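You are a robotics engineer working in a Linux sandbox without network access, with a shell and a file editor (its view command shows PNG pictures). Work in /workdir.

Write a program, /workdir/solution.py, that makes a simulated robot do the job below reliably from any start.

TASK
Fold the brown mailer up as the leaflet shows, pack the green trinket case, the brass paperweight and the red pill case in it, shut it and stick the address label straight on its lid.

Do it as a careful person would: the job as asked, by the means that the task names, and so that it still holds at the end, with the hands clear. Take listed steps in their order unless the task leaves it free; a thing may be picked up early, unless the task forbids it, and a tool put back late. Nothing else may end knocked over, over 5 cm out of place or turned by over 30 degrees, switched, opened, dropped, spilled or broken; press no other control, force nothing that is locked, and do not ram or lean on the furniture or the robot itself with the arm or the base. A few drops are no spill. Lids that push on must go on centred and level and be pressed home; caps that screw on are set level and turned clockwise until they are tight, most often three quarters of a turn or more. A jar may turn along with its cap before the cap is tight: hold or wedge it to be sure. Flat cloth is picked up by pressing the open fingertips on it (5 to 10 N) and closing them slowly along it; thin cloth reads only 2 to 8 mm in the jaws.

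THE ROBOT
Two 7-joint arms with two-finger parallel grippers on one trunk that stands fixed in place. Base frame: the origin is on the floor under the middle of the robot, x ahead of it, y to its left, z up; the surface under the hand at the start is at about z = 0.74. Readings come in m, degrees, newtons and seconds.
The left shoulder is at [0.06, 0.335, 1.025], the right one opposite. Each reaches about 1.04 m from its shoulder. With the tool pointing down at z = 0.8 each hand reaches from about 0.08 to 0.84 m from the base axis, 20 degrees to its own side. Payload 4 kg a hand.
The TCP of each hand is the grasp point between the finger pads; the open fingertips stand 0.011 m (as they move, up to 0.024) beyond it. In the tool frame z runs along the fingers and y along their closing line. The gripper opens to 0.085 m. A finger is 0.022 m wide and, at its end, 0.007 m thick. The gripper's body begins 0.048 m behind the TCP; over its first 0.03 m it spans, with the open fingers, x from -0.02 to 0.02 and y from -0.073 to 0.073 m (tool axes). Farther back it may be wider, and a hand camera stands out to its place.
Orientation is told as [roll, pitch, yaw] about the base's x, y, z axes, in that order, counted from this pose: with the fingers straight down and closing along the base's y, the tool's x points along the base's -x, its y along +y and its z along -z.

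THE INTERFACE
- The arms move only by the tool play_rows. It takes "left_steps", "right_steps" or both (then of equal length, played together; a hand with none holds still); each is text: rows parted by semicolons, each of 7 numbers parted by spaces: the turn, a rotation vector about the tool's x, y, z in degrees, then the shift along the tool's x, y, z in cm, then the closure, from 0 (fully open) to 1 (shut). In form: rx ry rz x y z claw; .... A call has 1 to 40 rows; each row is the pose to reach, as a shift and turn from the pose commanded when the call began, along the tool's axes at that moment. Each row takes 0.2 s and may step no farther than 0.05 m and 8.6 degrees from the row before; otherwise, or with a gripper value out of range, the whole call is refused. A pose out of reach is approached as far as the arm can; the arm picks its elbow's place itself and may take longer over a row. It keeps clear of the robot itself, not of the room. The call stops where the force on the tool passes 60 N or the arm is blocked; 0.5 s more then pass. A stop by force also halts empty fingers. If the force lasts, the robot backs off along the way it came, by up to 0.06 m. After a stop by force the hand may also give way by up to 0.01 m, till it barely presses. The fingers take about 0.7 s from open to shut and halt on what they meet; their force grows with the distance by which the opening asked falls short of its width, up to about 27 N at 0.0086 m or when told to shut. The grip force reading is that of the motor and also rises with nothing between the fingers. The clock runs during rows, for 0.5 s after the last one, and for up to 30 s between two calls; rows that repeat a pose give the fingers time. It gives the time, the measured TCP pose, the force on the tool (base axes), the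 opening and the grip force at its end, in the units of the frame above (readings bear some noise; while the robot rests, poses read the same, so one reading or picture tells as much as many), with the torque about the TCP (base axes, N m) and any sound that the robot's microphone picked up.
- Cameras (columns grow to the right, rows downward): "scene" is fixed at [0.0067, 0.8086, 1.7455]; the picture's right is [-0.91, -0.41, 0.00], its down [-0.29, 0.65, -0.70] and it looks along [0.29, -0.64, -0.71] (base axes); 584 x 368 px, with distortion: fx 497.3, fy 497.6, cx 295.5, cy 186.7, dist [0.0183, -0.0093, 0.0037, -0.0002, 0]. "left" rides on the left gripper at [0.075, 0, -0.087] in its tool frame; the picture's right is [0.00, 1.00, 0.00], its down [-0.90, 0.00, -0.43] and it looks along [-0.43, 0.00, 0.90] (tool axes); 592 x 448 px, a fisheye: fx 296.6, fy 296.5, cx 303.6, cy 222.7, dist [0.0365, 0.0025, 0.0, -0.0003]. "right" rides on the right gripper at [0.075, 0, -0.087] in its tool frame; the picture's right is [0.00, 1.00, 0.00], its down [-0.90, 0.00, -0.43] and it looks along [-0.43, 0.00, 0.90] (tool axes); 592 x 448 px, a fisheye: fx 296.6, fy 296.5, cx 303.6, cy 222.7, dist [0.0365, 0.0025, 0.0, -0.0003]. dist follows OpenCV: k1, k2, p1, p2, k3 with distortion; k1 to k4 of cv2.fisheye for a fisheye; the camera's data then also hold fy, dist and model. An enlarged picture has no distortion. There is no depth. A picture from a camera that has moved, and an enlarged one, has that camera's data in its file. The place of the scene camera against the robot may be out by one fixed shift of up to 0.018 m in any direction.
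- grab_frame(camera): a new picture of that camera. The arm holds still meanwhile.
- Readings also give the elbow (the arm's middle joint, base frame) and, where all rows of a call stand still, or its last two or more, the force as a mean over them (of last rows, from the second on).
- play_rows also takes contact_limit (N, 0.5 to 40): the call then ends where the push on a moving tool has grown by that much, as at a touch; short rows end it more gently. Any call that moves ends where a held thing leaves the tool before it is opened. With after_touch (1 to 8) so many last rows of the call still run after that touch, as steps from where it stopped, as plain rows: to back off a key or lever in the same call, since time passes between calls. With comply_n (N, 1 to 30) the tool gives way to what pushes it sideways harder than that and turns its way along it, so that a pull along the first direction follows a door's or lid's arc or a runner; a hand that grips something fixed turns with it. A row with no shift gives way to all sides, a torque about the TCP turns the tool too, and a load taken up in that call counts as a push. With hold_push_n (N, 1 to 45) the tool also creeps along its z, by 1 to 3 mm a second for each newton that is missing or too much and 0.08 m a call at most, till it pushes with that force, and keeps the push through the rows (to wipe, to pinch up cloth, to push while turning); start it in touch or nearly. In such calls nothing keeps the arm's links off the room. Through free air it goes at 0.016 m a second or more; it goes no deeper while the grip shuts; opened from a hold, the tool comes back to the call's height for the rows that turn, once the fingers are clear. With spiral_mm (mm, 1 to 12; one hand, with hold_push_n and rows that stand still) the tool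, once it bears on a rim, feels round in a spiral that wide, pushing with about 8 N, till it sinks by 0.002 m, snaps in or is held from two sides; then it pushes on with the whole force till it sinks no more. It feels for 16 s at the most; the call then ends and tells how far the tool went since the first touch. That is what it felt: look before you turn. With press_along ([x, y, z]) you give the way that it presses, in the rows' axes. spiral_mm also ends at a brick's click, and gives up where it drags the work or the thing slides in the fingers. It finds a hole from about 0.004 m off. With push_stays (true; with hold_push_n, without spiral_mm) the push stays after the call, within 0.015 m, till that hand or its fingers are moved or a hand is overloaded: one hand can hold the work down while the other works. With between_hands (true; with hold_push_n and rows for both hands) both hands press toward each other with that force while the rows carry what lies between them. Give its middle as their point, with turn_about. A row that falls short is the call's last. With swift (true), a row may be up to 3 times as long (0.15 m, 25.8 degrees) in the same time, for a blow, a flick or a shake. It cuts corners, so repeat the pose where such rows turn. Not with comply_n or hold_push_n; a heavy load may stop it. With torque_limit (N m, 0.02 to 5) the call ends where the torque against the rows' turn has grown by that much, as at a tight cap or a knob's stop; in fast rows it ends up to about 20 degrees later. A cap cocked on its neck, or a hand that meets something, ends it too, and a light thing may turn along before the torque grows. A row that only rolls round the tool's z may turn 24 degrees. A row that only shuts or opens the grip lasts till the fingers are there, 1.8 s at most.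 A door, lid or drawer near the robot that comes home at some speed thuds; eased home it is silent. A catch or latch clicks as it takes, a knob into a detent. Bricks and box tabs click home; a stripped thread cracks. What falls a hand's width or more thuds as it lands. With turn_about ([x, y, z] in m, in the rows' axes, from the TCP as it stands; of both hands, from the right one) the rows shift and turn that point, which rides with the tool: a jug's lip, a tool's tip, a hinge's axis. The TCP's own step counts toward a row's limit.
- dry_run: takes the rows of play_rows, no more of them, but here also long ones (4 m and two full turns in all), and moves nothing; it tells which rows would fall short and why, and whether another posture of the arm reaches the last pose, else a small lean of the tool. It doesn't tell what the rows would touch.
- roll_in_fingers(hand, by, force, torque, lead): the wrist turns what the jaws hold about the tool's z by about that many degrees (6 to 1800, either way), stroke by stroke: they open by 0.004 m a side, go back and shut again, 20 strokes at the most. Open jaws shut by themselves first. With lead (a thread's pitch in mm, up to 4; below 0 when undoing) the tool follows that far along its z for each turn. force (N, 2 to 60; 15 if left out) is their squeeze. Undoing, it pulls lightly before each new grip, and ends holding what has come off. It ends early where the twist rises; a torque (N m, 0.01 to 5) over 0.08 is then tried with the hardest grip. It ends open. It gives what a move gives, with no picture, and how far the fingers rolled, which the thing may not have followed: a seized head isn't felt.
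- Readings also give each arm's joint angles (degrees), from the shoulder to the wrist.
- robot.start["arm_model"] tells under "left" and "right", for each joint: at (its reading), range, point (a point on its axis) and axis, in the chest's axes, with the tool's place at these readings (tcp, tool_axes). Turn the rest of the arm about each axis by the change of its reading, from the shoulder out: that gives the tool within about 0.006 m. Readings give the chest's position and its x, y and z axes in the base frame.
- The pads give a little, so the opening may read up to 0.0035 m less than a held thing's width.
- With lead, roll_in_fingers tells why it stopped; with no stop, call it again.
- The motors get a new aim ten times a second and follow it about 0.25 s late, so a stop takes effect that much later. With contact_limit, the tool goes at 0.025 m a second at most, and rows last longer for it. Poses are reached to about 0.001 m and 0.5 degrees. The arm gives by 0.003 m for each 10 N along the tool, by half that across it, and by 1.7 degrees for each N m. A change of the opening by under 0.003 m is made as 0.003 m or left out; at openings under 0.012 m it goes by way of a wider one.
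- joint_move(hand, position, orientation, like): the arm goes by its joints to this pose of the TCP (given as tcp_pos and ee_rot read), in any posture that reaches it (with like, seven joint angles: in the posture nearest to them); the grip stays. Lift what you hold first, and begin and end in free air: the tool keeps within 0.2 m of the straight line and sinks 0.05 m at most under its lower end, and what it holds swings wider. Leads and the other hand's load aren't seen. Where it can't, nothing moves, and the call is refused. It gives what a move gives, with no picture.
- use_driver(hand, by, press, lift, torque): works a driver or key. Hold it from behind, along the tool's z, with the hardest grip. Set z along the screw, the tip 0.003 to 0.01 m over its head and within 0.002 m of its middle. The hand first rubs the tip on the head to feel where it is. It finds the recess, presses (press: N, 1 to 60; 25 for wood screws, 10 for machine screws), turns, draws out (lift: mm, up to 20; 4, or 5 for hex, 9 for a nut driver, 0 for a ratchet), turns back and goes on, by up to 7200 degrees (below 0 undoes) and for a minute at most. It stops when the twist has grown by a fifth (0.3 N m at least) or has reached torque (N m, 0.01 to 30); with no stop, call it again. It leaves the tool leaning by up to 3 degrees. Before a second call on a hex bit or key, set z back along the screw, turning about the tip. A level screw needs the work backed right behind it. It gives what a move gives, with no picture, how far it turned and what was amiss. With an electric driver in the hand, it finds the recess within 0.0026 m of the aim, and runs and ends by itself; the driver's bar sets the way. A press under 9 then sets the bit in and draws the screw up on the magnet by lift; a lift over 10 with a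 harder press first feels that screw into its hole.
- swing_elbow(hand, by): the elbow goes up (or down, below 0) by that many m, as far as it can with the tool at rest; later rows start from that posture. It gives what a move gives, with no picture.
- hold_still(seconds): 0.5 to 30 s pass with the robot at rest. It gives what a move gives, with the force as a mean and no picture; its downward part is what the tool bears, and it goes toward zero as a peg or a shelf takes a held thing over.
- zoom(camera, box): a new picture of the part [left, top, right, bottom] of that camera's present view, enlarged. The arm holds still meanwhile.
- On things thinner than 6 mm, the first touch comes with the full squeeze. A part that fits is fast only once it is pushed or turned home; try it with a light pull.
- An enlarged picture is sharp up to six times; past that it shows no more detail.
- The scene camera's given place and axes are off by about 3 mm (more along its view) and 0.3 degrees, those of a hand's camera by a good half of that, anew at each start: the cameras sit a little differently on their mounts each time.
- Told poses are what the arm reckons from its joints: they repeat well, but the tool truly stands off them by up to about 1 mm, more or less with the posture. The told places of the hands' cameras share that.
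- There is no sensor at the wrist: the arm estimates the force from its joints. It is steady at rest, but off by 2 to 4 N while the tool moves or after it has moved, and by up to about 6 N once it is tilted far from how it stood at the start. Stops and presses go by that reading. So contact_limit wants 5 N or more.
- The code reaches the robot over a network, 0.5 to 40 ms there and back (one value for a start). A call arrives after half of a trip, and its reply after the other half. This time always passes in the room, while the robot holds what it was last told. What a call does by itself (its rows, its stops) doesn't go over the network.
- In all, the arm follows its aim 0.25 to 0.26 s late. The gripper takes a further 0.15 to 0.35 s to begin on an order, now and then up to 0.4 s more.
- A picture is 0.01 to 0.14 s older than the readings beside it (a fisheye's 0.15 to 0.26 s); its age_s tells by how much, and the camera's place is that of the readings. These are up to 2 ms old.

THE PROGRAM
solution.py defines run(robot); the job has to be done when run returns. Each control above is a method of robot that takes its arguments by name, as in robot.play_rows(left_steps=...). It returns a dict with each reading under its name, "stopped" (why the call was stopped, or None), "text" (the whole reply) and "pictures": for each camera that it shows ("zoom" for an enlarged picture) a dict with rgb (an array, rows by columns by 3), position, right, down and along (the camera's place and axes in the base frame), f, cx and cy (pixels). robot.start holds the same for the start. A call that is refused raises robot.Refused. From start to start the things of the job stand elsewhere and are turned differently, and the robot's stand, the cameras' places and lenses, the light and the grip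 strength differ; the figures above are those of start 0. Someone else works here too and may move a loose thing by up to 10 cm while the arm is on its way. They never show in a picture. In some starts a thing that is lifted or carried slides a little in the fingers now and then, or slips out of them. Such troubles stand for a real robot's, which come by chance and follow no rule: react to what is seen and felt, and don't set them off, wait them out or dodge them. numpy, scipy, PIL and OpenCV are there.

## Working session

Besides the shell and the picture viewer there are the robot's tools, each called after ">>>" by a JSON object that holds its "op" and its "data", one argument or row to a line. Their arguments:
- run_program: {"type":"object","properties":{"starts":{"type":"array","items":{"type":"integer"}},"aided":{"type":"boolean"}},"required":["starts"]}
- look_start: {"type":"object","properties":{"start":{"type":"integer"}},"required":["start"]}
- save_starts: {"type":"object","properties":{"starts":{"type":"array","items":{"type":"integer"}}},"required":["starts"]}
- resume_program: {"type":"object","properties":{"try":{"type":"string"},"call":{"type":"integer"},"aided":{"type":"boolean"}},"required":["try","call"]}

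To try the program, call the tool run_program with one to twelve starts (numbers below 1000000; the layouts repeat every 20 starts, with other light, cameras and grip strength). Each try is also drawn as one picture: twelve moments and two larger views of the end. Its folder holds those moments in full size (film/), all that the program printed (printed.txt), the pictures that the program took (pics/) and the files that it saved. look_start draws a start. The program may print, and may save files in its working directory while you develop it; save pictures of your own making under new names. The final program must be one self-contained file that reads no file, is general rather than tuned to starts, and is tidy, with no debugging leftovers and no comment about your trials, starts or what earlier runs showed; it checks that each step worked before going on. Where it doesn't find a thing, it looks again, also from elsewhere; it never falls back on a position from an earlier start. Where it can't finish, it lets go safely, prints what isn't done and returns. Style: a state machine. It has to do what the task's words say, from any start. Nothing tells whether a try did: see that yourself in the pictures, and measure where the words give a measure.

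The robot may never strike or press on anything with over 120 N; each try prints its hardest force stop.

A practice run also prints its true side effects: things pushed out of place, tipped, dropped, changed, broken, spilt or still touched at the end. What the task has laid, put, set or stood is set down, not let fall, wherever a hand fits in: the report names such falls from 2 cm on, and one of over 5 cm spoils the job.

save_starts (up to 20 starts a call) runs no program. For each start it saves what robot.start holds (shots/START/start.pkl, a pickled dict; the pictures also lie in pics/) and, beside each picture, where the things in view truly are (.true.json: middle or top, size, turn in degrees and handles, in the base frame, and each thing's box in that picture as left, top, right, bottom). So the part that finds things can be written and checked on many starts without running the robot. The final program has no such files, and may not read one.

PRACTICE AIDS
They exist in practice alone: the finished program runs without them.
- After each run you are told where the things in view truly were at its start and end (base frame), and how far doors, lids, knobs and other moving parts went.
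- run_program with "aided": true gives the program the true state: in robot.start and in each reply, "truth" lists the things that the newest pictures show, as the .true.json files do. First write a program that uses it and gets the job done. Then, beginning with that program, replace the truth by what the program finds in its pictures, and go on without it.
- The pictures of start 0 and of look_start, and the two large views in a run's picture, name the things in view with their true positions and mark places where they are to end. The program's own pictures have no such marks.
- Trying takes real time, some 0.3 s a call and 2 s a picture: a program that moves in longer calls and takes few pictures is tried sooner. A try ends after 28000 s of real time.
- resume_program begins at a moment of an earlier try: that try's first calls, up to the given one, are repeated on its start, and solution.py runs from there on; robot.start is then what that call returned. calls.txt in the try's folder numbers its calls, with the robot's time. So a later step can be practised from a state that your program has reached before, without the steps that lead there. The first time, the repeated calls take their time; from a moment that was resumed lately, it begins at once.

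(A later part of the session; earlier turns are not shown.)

>>> {"op": "run_program", "data": {
  "starts": [17],
  "aided": true
}}

```text
start 17: the program ran to its end; ended at 121 s after 135 calls; force stops 0; side effects: order box is still touched; picture: runs/013_start17/film.png
truly, at the start (base frame, m): brown mailer middle [0.465, -0.03, 0.741], turned -80.0 degrees; green trinket case middle [0.428, -0.292, 0.748], turned 169.0 degrees; brown mailer inside top [0.469, -0.029, 0.743], turned -80.0 degrees; brass paperweight middle [0.452, -0.435, 0.748], turned 36.0 degrees; red pill case middle [0.613, -0.27, 0.749], turned -16.0 degrees; address label middle [0.355, 0.284, 0.815], turned -108.0 degrees; brown mailer left outer wall middle [0.442, 0.1, 0.741], turned to -0.0 degrees (shut 90.0, open 0.0); brown mailer left wall top middle [0.436, 0.132, 0.741], turned to 0.0 degrees (shut 90.0, open 0.0); brown mailer right inner wall middle [0.5, -0.224, 0.741], turned to 0.0 degrees (shut 90.0, open 0.0); brown mailer left back ear middle [0.526, 0.108, 0.741], turned to 0.0 degrees (shut 90.0, open 0.0); brown mailer left inner wall middle [0.43, 0.163, 0.741], turned to 0.0 degrees (shut 90.0, open 0.0); brown mailer left front ear middle [0.36, 0.078, 0.741], turned to -0.0 degrees (shut 90.0, open 0.0); label dispenser middle [0.426, 0.261, 0.782], turned -108.0 degrees; brown mailer right wall top middle [0.494, -0.192, 0.741], turned to 0.0 degrees (shut 90.0, open 0.0); brown mailer back wall middle [0.55, -0.015, 0.741], turned to -0.0 degrees (shut 90.0, open 0.0); brown mailer front wall middle [0.381, -0.045, 0.741], turned to 0.0 degrees (shut 90.0, open 0.0)
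truly, at the end (base frame, m): brown mailer middle [0.474, -0.032, 0.741], turned -78.0 degrees; green trinket case middle [0.428, -0.292, 0.748], turned 169.0 degrees; brown mailer inside top [0.478, -0.031, 0.743], turned -78.0 degrees; brass paperweight middle [0.452, -0.435, 0.748], turned 36.0 degrees; red pill case middle [0.613, -0.27, 0.749], turned -16.0 degrees; address label middle [0.355, 0.284, 0.815], turned -108.0 degrees; brown mailer front wall middle [0.411, -0.045, 0.769], turned to 74.2 degrees (shut 90.0, open 0.0); brown mailer right front ear middle [0.455, -0.139, 0.775], turned to 85.9 degrees (shut 90.0, open 0.0); brown mailer back wall middle [0.558, -0.014, 0.742], turned to 0.0 degrees (shut 90.0, open 0.0); brown mailer right inner wall middle [0.507, -0.19, 0.776], turned to 37.4 degrees (shut 90.0, open 0.0); brown mailer left outer wall middle [0.448, 0.098, 0.742], turned to 0.4 degrees (shut 90.0, open 0.0); brown mailer left front ear middle [0.386, 0.078, 0.768], turned to 0.1 degrees (shut 90.0, open 0.0); brown mailer right outer wall middle [0.501, -0.161, 0.742], turned to 0.1 degrees (shut 90.0, open 0.0); brown mailer right wall top middle [0.507, -0.191, 0.745], turned to 58.6 degrees (shut 90.0, open 0.0); brown mailer left back ear middle [0.532, 0.108, 0.742], turned to 0.0 degrees (shut 90.0, open 0.0); brown mailer left wall top middle [0.441, 0.13, 0.742], turned to -0.1 degrees (shut 90.0, open 0.0)
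truly, parts that move: brown mailer left outer wall turns from 90 (shut) to 0 (open) degrees: -0 at the start, -0 to 0.4 on the way, 0.4 at the end; brown mailer left wall top turns from 90 (shut) to 0 (open) degrees: 0 at the start, -0.1 to 0 on the way, -0.1 at the end; brown mailer right inner wall turns from 90 (shut) to 0 (open) degrees: 0 at the start, 0 to 71.6 on the way, 37.4 at the end; brown mailer left back ear turns from 90 (shut) to 0 (open) degrees: 0 at the start, 0 to 0 on the way, 0 at the end; brown mailer left inner wall turns from 90 (shut) to 0 (open) degrees: 0 at the start, -0.1 to 0 on the way, -0.1 at the end; brown mailer left front ear turns from 90 (shut) to 0 (open) degrees: -0 at the start, -0 to 0.3 on the way, 0.1 at the end; brown mailer right wall top turns from 90 (shut) to 0 (open) degrees: 0 at the start, -0.1 to 94.3 on the way, 58.6 at the end; brown mailer back wall turns from 90 (shut) to 0 (open) degrees: -0 at the start, -0 to 0.2 on the way, 0 at the end
```

```bash
cd /workdir; cat runs/013_start17/log.txt | cut -c1-260
```

```text
#13 01 lifted 7.9 t=26 L[10,30,5] e[2,5,20] F[-7,-2,38] R[26,-91,44] e[1,-8,2] F[3,-13,9] FW=52 |471,-31,741 y-79 t0
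#17 02 fw lifted t=27 R[25,-129,49] e[0,0,0] F[0,2,-1] FW=22 |471,-31,741 y-79 t0
#22 03 fw over t=38 R[35,-31,39] e[0,-3,-1] F[0,-4,-1] FW=129 |474,-31,741 y-79 t0
#26 04 fw done t=40 R[150,-110,110] e[0,0,0] F[-2,-1,0] FW=74 |474,-31,741 y-79 t0
#36 05 lifted 0.5 t=50 L[21,182,3] e[1,0,11] F[-4,-4,19] R[119,182,39] e[1,0,-1] F[0,0,0]  |473,-31,742 y-79 t0
#40 06 wing lifted t=51 R[155,181,40] e[-1,-1,-1] F[1,0,1]  |473,-31,742 y-79 t0
#48 07 bw 15 t=61 L[-55,-18,6] e[0,0,17] F[-8,-4,43] R[112,179,34] e[0,0,-1] F[1,-1,-1] FW=74 |473,-31,741 y-79 t0
#52 08 bw 45 t=63 R[96,146,74] e[0,0,0] F[2,1,0] FW=74 |473,-31,741 y-79 t0
#56 09 bw 88 t=65 R[70,73,101] e[0,0,0] F[3,1,-1] FW=74 |473,-31,741 y-79 t0
#61 10 bw over t=72 R[58,5,63] e[0,0,0] F[1,1,0] FW=74 |473,-32,741 y-79 t0
#65 11 bw done t=75 R[180,117,82] e[0,-1,0] F[0,-1,-2] FW=74 |473,-32,741 y-79 t0
#74 12 ear over t=85 L[1,-5,5] e[1,0,14] F[-7,-4,31] R[78,28,25] e[0,0,-1] F[1,1,-2] FW=74 |473,-32,741 y-79 t0
#78 13 ear done t=87 R[175,14,30] e[0,0,0] F[0,1,-1] FW=74 |473,-32,741 y-79 t0
#84 14 ear over t=94 R[78,-27,25] e[0,0,-1] F[2,1,0] FW=69 rfe=151 |474,-32,741 y-79 t0
#88 15 ear done t=96 R[175,-14,30] e[0,0,0] F[1,0,-1] FW=68 rfe=86 |474,-33,741 y-79 t0
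#95 16 lifted 3.9 t=102 R[196,-1,55] e[4,-1,5] F[5,-2,11] FW=68 rfe=86 rT=3 rI=69 |474,-33,741 y-79 t0
#99 17 chain lifted t=103 R[240,0,51] e[0,0,0] F[0,2,-2] FW=68 rfe=86 rI=32 |474,-33,741 y-79 t0
#103 18 scoop in t=105 R[175,0,9] e[5,0,1] F[10,-1,-1] FW=68 rfe=86 rO=5 rT=13 rI=72 |474,-33,741 y-79 t0
#107 19 outer up t=107 R[110,0,43] e[1,0,0] F[2,2,-3] FW=68 rfe=87 rO=4 rT=94 rI=54 |474,-31,741 y-78 t0
#111 20 released t=109 R[201,-7,70] e[1,-1,0] F[0,1,-1] w41.1 FW=68 rfe=86 rT=59 rI=38 |474,-31,741 y-78 t0
#115 21 rolled flat t=112 R[105,-6,57] e[0,0,-1] F[0,0,0] w41.1 FW=68 rfe=86 rT=59 rI=37 |474,-31,741 y-78 t0
#119 22 rolled 230 t=114 R[92,-6,34] e[0,0,0] F[1,0,0] w41.1 FW=68 rfe=86 rT=59 rI=37 |474,-31,741 y-78 t0
#123 23 rolled 255 t=115 R[96,-6,23] e[0,0,0] F[-1,-1,1] w22.1 FW=68 rfe=88 rT=59 rI=37 |474,-32,741 y-78 t0
#127 24 pinched t=116 R[103,-6,21] e[4,0,0] F[4,-1,0] w3.1 FW=69 rfe=90 rT=59 rI=37 |474,-32,741 y-78 t0
#131 25 pressed t=118 R[103,-4,17] e[4,2,4] F[4,4,8] w3.1 FW=74 rfe=90 rT=59 rI=37 |474,-32,741 y-78 t0
#135 26 let go t=121 R[99,-6,102] e[-1,0,-1] F[0,-2,-2] w24.7 FW=74 rfe=86 rT=59 rI=37 |474,-32,741 y-78 t0
```

```bash
cd /workdir && ls && wc -l dev/*.py && cat dev/motion.py
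```

```text
dev
m_scene.png
pics
runs
shots
solution.py
start0
v.png
v1.png
   13 dev/base.py
   20 dev/cam.py
   63 dev/dbg.py
   49 dev/e1.py
  147 dev/fake.py
  186 dev/fold.py
    6 dev/lay.py
   17 dev/mont.py
  182 dev/motion.py
   28 dev/stub.py
  711 total
import math
import re
import cv2
import numpy as np
from scipy.spatial.transform import Rotation

HANDS = ("left", "right")
FULL_OPEN = 85.0
TOOL_DOWN = np.diag([-1.0, 1.0, -1.0])
X, Y, Z = np.eye(3)


def vec(*values):
    return np.array(values, float)


def unit(v):
    v = np.asarray(v, float)
    return v / np.linalg.norm(v)


def turn(axis, degrees):
    return Rotation.from_rotvec(unit(axis) * math.radians(degrees)).as_matrix()


def rotvec(matrix):
    return Rotation.from_matrix(matrix).as_rotvec(degrees=True)


def sin(degrees):
    return math.sin(math.radians(degrees))


def cos(degrees):
    return math.cos(math.radians(degrees))


def wrap(degrees, period=360.0):
    return (degrees + period / 2) % period - period / 2


def aim(fingers, camera_side):
    z = unit(fingers)
    x = unit(np.asarray(camera_side, float) - np.dot(camera_side, z) * z)
    return np.column_stack([x, np.cross(z, x), z])


def finger_reach(opening):
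    return math.sqrt(57.5 ** 2 - (opening / 2 - 5.5) ** 2) - 33.2


class Pose:
    """A hand: the point between its fingertips (mm), its axes and its opening (mm)."""

    def __init__(self, tip, axes, opening=0.0):
        self.tip, self.axes, self.opening = np.array(tip, float), np.array(axes, float), float(opening)

    @property
    def tcp(self):
        return self.tip - self.axes[:, 2] * finger_reach(max(self.opening, 0.0))

    def moved(self, shift):
        return Pose(self.tip + shift, self.axes, self.opening)

    def opened(self, opening):
        return Pose(self.tip, self.axes, opening)

    def back(self, distance):
        return self.moved(-distance * self.axes[:, 2])

    def turned(self, point, axis, degrees):
        r = turn(axis, degrees)
        return Pose(point + r @ (self.tip - point), r @ self.axes, self.opening)

    def toward(self, other, share):
        r = Rotation.from_rotvec(rotvec(other.axes @ self.axes.T) * share, degrees=True).as_matrix()
        return Pose(self.tip + share * (other.tip - self.tip), r @ self.axes,
                    self.opening + share * (other.opening - self.opening))


class Frame:
    def __init__(self, origin, yaw):
        self.origin, self.yaw, self.axes = np.array(origin, float), float(yaw), turn(Z, yaw)

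    def point(self, *p):
        return self.origin + self.axes @ np.ravel(p)

    def local(self, point):
        return (np.asarray(point) - self.origin) @ self.axes

    def pose(self, pose):
        return Pose(self.point(pose.tip), self.axes @ pose.axes, pose.opening)

    def local_pose(self, pose):
        return Pose(self.local(pose.tip), self.axes.T @ pose.axes, pose.opening)


class Arms:
    def __init__(self, robot):
        self.robot = robot
        self.reading = robot.start
        self.command = {hand: self.measured(hand) for hand in HANDS}

    def measured(self, hand, opening=None):
        r = self.reading
        axes = Rotation.from_euler("xyz", r[hand + "_ee_rot"], degrees=True).as_matrix() @ TOOL_DOWN
        if opening is None:
            opening = min(self.width(hand), FULL_OPEN)
        return Pose(np.array(r[hand + "_tcp_pos"]) * 1000 + axes[:, 2] * finger_reach(opening), axes, opening)

    def width(self, hand):
        return self.reading[hand + "_gripper_width"] * 1000

    def force(self, hand):
        return np.array(self.reading[hand + "_force"], float)

    def resync(self, hand):
        self.command[hand] = self.measured(hand, self.command[hand].opening)

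    def jump(self, hand, pose, like=None):
        pose = pose.opened(self.command[hand].opening)
        angles = Rotation.from_matrix(pose.axes @ TOOL_DOWN).as_euler("xyz", degrees=True)
        extra = {} if like is None else {"like": [float(a) for a in like]}
        self.reading = self.robot.joint_move(hand=hand, position=(pose.tcp / 1000).tolist(),
                                             orientation=angles.tolist(), **extra)
        self.command[hand] = pose

    @staticmethod
    def text(start, rows):
        out = []
        for row in rows:
            shift = (row.tcp - start.tcp) @ start.axes / 10
            claw = min(1.0, max(0.0, 1 - row.opening / FULL_OPEN))
            out.append(" ".join("%.4f" % v for v in (*rotvec(start.axes.T @ row.axes), *shift, claw)))
        return "; ".join(out)

    def rows(self, paths, speed, spin):
        count = max(len(p) for p in paths.values())
        paths = {h: [self.command[h]] + list(p) + [p[-1]] * (count - len(p)) for h, p in paths.items()}
        rows = {h: [] for h in paths}
        for i in range(count):
            steps = 1
            for p in paths.values():
                a, b = p[i], p[i + 1]
                steps = max(steps, np.linalg.norm(b.tip - a.tip) / (0.2 * speed),
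                            np.linalg.norm(b.tcp - a.tcp) / 42,
                            np.linalg.norm(rotvec(b.axes @ a.axes.T)) / (0.2 * spin),
                            abs(b.opening - a.opening) / 25)
            steps = math.ceil(steps - 1e-6)
            for h, p in paths.items():
                rows[h] += [p[i].toward(p[i + 1], (k + 1) / steps) for k in range(steps)]
        return rows

    def go(self, paths, speed=150.0, spin=42.0, carrying=False, **options):
        """Plays the paths together; returns why they ended early, or None."""
        rows = self.rows({h: p if isinstance(p, list) else [p] for h, p in paths.items()}, speed, spin)
        done, total = 0, len(next(iter(rows.values())))
        while done < total:
            batch = {h: r[done:done + 40] for h, r in rows.items()}
            steps = {h + "_steps": self.text(self.command[h], r) for h, r in batch.items()}
            self.reading = self.robot.play_rows(**steps, **options)
            text = self.reading["text"]
            halted = self.reading["stopped"] or ("out of reach" if "out of reach" in text else None)
            self.command.update({h: r[-1] for h, r in batch.items()})
            done += 40
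            if halted:
                row = re.search(r"stopped in row (\d+)", text)
                row = int(row.group(1)) if row else 40
                for h, r in batch.items():
                    self.command[h] = self.measured(h, r[min(row, len(r)) - 1].opening)
                if carrying or "left the tool" not in text:
                    return halted
                rows = self.rows({h: r[done - 41 + row:] for h, r in rows.items()}, 200.0, 42.0)
                done, total = 0, len(next(iter(rows.values())))
        return None

    def wait(self, seconds):
        self.reading = self.robot.hold_still(seconds=seconds)

    def lag(self, hand):
        """How far the hand stands off its commanded place, which tells what pushes it."""
        return self.measured(hand).tcp - self.command[hand].tcp
```

```bash
cd /workdir && cat dev/fold.py && cat dev/stub.py && cat dev/dbg.py
```

```text
# The mailer's own frame (mm): origin under the middle of its floor, x along the front wall to the right, y toward the lid.
CARD = 3.0
HALF_DEPTH, WALL = 56.5, 58.0
EAR_HINGE, SIDE_HINGE, INNER_HINGE, SIDE_END = 100.0, 103.0, 166.0, 224.5
WING_HINGE, WING_END, WING_MIDDLE = 92.0, 141.0, 182.0
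LID_LENGTH, FLAP_LENGTH = 109.0, 52.5
HAND_OF = {1: "right", -1: "left"}
SETTING_TIME = 5.0
POSTURE = vec(-10, 28, -45, 83, 20, 80, 143)


def leaning(side, lean, camera=-Y, back=0.0):
    """Axes of a hand that leans out to its side by `lean`, swung round toward the lid by `back`."""
    return aim(-vec(side * sin(lean) * cos(back), sin(lean) * sin(back), cos(lean)), camera)


def touching(point, normal, axes, press=0.0):
    """The shut hand whose tip touches the card at `point`, from the side that `normal` points to."""
    half = 11 * abs(normal @ axes[:, 0]) + 7 * abs(normal @ axes[:, 1])
    return Pose(point + normal * (half + CARD / 2 - press), axes)


def wall_axes(end, angle):
    """Foot, up direction and outer normal of the front (end -1) or back (end 1) wall, folded by `angle`."""
    return (vec(0, end * HALF_DEPTH, CARD / 2), vec(0, end * cos(angle), sin(angle)),
            vec(0, end * sin(angle), -cos(angle)))


class Folder:
    def settle_posture(self):
        for side, hand in HAND_OF.items():
            if np.abs(np.array(self.arms.reading[hand + "_joint angles"]) - POSTURE).max() > 100:
                self.arms.jump(hand, Pose(vec(480, -side * 250, 1010), TOOL_DOWN), POSTURE)

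    def move(self, paths, speed=150.0, **options):
        world = {h: [self.box.pose(q) for q in (p if isinstance(p, list) else [p])] for h, p in paths.items()}
        halted = self.arms.go(world, speed, **options)
        self.trace()
        if halted:
            raise Trouble("a move ended early: %s" % halted)

    def now(self, hand):
        return self.box.local_pose(self.arms.command[hand])

    def lag(self, hand):
        return self.arms.lag(hand) @ self.box.axes

    def hold_pose(self, side, x, y, lean):
        return touching(vec(x, y, CARD / 2), Z, leaning(side, lean))

    def hold_down(self, side, spot, force, worker=None):
        hand = HAND_OF[side]
        self.move({hand: spot.moved(4 * Z), **(worker or {})}, 180)
        self.move({hand: spot.moved(-(2.5 + force / 2.1) * Z)}, 40)

    def ease_off(self, hand, height):
        spot = self.now(hand)
        self.move({hand: Pose(vec(*spot.tip[:2], height), spot.axes, spot.opening)}, 120)

    def lift_edge(self, hand, hinge, outward, length, axes, bite, angle):
        """Presses an upright finger against the edge of a flat panel and carries the edge up by friction."""
        def at(degrees, radius, height=None):
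            rise = radius * sin(degrees) - 1.5
            return Pose(hinge + outward * (radius * cos(degrees) + 7) + Z * (rise if height is None else height), axes)

        self.move({hand: at(0, length + 6, 4)}, 180)
        self.move({hand: [at(0, length + 6), at(0, length + 5), at(0, length - bite)]}, 35)
        self.move({hand: [at(angle * k, length - bite * (1 - 0.45 * k)) for k in np.linspace(1 / 6, 1, 6)]}, 100)
        lifted = self.lag(hand) @ outward
        self.mark('lifted %.1f' % lifted)
        self.move({hand: at(0, length + 8, length * sin(angle) - 4)}, 120)
        return lifted

    def front_wall(self):
        spot = self.hold_pose(-1, 8, 25, 40)
        edge = aim(-Z, -X)
        above = Pose(vec(25, -128, 90), edge)
        self.move({"left": spot.moved(90 * Z), "right": above}, 200)
        self.hold_down(-1, spot, 42)
        self.lift_edge("right", vec(25, -HALF_DEPTH, 0), -Y, WALL, edge, 18, 66)
        self.mark('fw lifted')

        def at(angle, radius, lean, press=0.0):
            foot, up, out = wall_axes(-1, angle)
            return touching(foot + 35 * X + up * radius, out, leaning(1, lean), press)

        upright = leaning(1, 0)
        self.move({"right": [Pose(vec(35, -132, 30), upright), Pose(vec(35, -128, 5), upright),
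                             Pose(vec(35, -108, 12), upright), at(60, 35, 10), at(90, 42, 20), at(115, 46, 20),
                             at(137, 47, 20, 2.5)]}, 110)
        self.arms.wait(SETTING_TIME)
        self.mark('fw over')
        self.move({"right": [at(110, 46, 20), at(65, 46, 20), Pose(vec(150, -110, 110), upright)]}, 160)
        self.mark('fw done')

    def back_wall(self):
        self.ease_off("left", 25)
        spot = self.hold_pose(-1, 20, WING_MIDDLE, 35)
        upright = leaning(1, 0)
        self.move({"left": spot.moved(20 * Z), "right": Pose(vec(160, WING_MIDDLE, 80), upright)}, 200)
        self.hold_down(-1, spot, 25)
        self.lift_edge("right", vec(WING_HINGE, WING_MIDDLE, 0), X, WING_END - WING_HINGE, upright, 5, 65)
        self.mark('wing lifted')
        self.ease_off("left", 50)
        spot = self.hold_pose(-1, -55, -18, 48)
        scoop = leaning(1, 45, Z)
        self.move({"left": spot.moved(45 * Z), "right": Pose(vec(165, WING_MIDDLE, 40), scoop)}, 200)
        self.hold_down(-1, spot, 35, {"right": Pose(vec(155, WING_MIDDLE, 11), scoop)})

        def at(angle, radius, x, lean, back, press=0.0):
            foot, up, out = wall_axes(1, angle)
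            roll = min(angle, 90)
            return touching(foot + x * X + up * radius, out, leaning(1, lean, vec(0, -sin(roll), cos(roll)), back), press)

        self.move({"right": [Pose(vec(114, WING_MIDDLE, 11), scoop), Pose(vec(112, WING_MIDDLE - 3, 35), scoop)]}, 50)
        self.mark('bw 15')
        self.move({"right": [at(30, 120, 106, 55, 0), at(45, 115, 96, 62, 5)]}, 90)
        self.mark('bw 45')
        self.move({"right": [at(65, 110, 80, 62, 8), at(88, 100, 70, 60, 5)]}, 110)
        self.mark('bw 88')
        self.move({"right": [at(110, 90, 60, 55, 0), at(137, 80, 58, 55, 0, 3)]}, 110)
        self.arms.wait(SETTING_TIME)
        self.mark('bw over')
        away = at(60, 100, 80, 62, 8)
        self.move({"right": [at(110, 90, 60, 55, 0), at(85, 100, 70, 60, 5), away, away.moved(vec(100, 0, 0))]}, 160)
        self.mark('bw done')

    def fold_ear(self, side, end):
        hand = HAND_OF[side]
        foot, up, out = wall_axes(end, 80)

        def at(angle, press=0.0):
            along = side * X * cos(angle) - out * sin(angle)
            normal = side * X * sin(angle) + out * cos(angle)
            return touching(foot + side * EAR_HINGE * X + up * 19 + along * 38, normal, leaning(side, 44), press)

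        ready = at(0, -14)
        self.move({hand: [ready.moved(vec(side * 35, 0, 10)), ready]}, 160)
        self.move({hand: [at(a) for a in (15, 40, 65, 90, 115)] + [at(140, 1.5)]}, 120)
        self.arms.wait(SETTING_TIME - 2)
        self.mark('ear over')
        self.move({hand: [at(115), Pose(vec(side * 125, end * 14, 25), ready.axes), Pose(vec(side * 175, end * 14, 30), ready.axes)]}, 160)
        self.mark('ear done')

    def side_wall(self, side):
        hand = HAND_OF[side]
        upright = leaning(side, 0)
        self.move({hand: Pose(vec(side * (SIDE_END + 13), 0, 35), upright)}, 180)
        self.lift_edge(hand, vec(side * INNER_HINGE, 0, 0), side * X, SIDE_END - INNER_HINGE, upright, 5, 70)
        self.mark('chain lifted')

        def scoop(x, z, lean):
            return Pose(vec(side * x, 0, z), leaning(side, lean))

        self.move({hand: [scoop(233, 6, 20), scoop(205, 7, 32), scoop(185, 8, 45), scoop(170, 8, 50)]}, 80)
        self.mark('scoop in')
        self.move({hand: [scoop(152, 13, 50), scoop(138, 30, 50), scoop(122, 40, 50), scoop(109, 43, 50)]}, 80)
        self.mark('outer up')

        def straddle(inner, z, outer):
            opening = outer - inner - 3.5
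            return Pose(vec(side * (outer - opening / 2), -6, z), upright, opening)

        self.move({hand: [scoop(165, 45, 40), straddle(175, 70, 220)]}, 160)
        self.mark('released')
        self.move({hand: [straddle(112, 78, 157), straddle(94, 78, 139), straddle(85, 69, 130), straddle(80, 58, 125)]}, 80)
        self.mark('rolled flat')
        self.move({hand: [straddle(64, 46, 114), straddle(67.5, 34, 112)]}, 40)
        self.mark('rolled 230')
        self.move({hand: [straddle(81, 23, 107), straddle(81, 23, 107)]}, 40)
        self.mark('rolled 255')
        shut = Pose(vec(side * 99.4, -6, 21), upright)
        self.move({hand: [shut] * 3}, 40)
        self.mark('pinched')
        self.move({hand: [shut.moved(-8 * Z)] * 2}, 20)
        self.mark('pressed')

    def right_side(self):
        self.ease_off("left", 20)
        spot = self.hold_pose(-1, 0, -5, 40)
        self.hold_down(-1, spot, 30)
        self.fold_ear(1, 1)
        self.fold_ear(1, -1)
        self.side_wall(1)


class Trouble(Exception):
    pass

class Dev(Folder):
    def __init__(self, robot):
        self.robot = robot; self.arms = Arms(robot); self.T = {}; self.k = 0
        self.box = true_frame(robot)
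    def trace(self): pass
    def mark(self, tag, cams=('scene',)):
        if FAKE: FAKE.tag = tag+'+'; return
        self.k += 1
        T = {}
        for c in ('left', 'right', 'scene'):
            T.update(snap(self.robot, '%02d_%s' % (self.k, tag.split()[0]+(tag.split()[1] if ' ' in tag and not tag.startswith('lifted') else '')), (c,), True))
        status(self.arms, self.box, '%02d %s' % (self.k, tag), T)

def run(robot):
    robot = Spy(robot)
    J = Dev(robot)
    try:
        J.settle_posture(); J.front_wall(); J.back_wall(); J.right_side()
        up = J.now('right').opened(25)
        J.move({'right': [up, up, up.moved(90*Z)]}); J.mark('let go')
    except Trouble as e:
        log('TROUBLE', e)
        if FAKE: print('TROUBLE', e)

import pickle
np.set_printoptions(precision=1, suppress=True, linewidth=200)
SHORT = {'front wall':'FW','back wall':'BW','lid':'LID','tuck flap':'TF','left front ear':'lfe','right front ear':'rfe','left back ear':'lbe','right back ear':'rbe',
 'left outer wall':'lO','right outer wall':'rO','left wall top':'lT','right wall top':'rT','left inner wall':'lI','right inner wall':'rI','left lid wing':'lW','right lid wing':'rW'}
def snap(robot, name, cams=('scene',), save=True):
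    T = {}
    for c in cams:
        r = robot.grab_frame(camera=c)
        if save: cv2.imwrite('%s_%s.png' % (name, c[0]), r['pictures'][c]['rgb'][:, :, ::-1])
        for t in r.get('truth') or []: T[t['name']] = t
    return T
def angles(T):
    s = ' '.join('%s=%.0f' % (v, T['brown mailer '+k]['now']) for k, v in SHORT.items() if 'brown mailer '+k in T and abs(T['brown mailer '+k]['now'])>1.5)
    if 'brown mailer' in T:
        m = T['brown mailer']; s += ' |%.0f,%.0f,%.0f y%.0f t%s' % (*[1000*c for c in m['centre']], m['yaw'], m['tilt'])
    return s
def true_frame(robot):
    T = {t['name']: t for t in robot.start['truth']}
    T.update(snap(robot, 'x', ('scene','left','right'), False))
    c = np.array(T['brown mailer']['centre'])*1000; yaw = T['brown mailer']['yaw']
    return Frame([c[0], c[1], 740], yaw)
def log(*a):
    with open('log.txt','a') as f: print(*a, file=f)
FAKE = None; LAST = {}
def status(arms, F, tag, T=None, hands=HANDS):
    if FAKE: FAKE.tag = tag+'+'; return
    s = '%-8s t=%.0f' % (tag, arms.reading['clock'])
    for h in hands:
        m = arms.measured(h, arms.command[h].opening)
        i = lambda v: ','.join('%.0f' % (x+0.0001) for x in v).replace('-0', '0')
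        if LAST.get(h) is not arms.command[h]: s += ' %s[%s] e[%s] F[%s]' % (h[0].upper(), i(F.local(m.tip)), i((m.tip-arms.command[h].tip) @ F.axes), i(arms.force(h) @ F.axes))
        else: continue
        LAST[h] = arms.command[h]
        if arms.command[h].opening > 0 or arms.width(h) > 0.3: s += ' w%.1f' % arms.width(h)
    known = ('clock','left_','right_','chest','left joints','right joints')
    extra = [l[:90] for l in arms.reading['text'].split('\n') if not l.startswith(known)]
    if T is None: T = {t['name']: t for t in arms.reading.get('truth') or []}
    import re
    s = re.sub(r'\[ +', '[', re.sub(r' +', ' ', s))
    log('#%d'%getattr(arms.robot,'n',0), s, angles(T))

class Spy:
    def __init__(self, robot):
        self._r = robot; self.start = robot.start; self.Refused = robot.Refused; self.n = 0
    def __getattr__(self, name):
        f = getattr(self._r, name)
        def call(**k):
            self.n += 1
            r = f(**k)
            known = ('clock','left_','right_','chest','left joints','right joints','stops so far','taken')
            extra = [l[:260] for l in r['text'].split('\n') if not l.startswith(known)]
            if extra and name not in ('zoom','dry_run'): log('   #%d %s' % (self.n, name), extra)
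            return r
        return call

def want(robot, arms, parts):
    T = {t['name']: t for t in arms.reading.get('truth') or []}
    if FAKE: return T
    for c in ('scene', 'right', 'left'):
        if all(any(SHORT.get(n[13:]) == p for n in T) for p in parts): break
        T.update(snap(robot, 'x', (c,), False))
    return T
```

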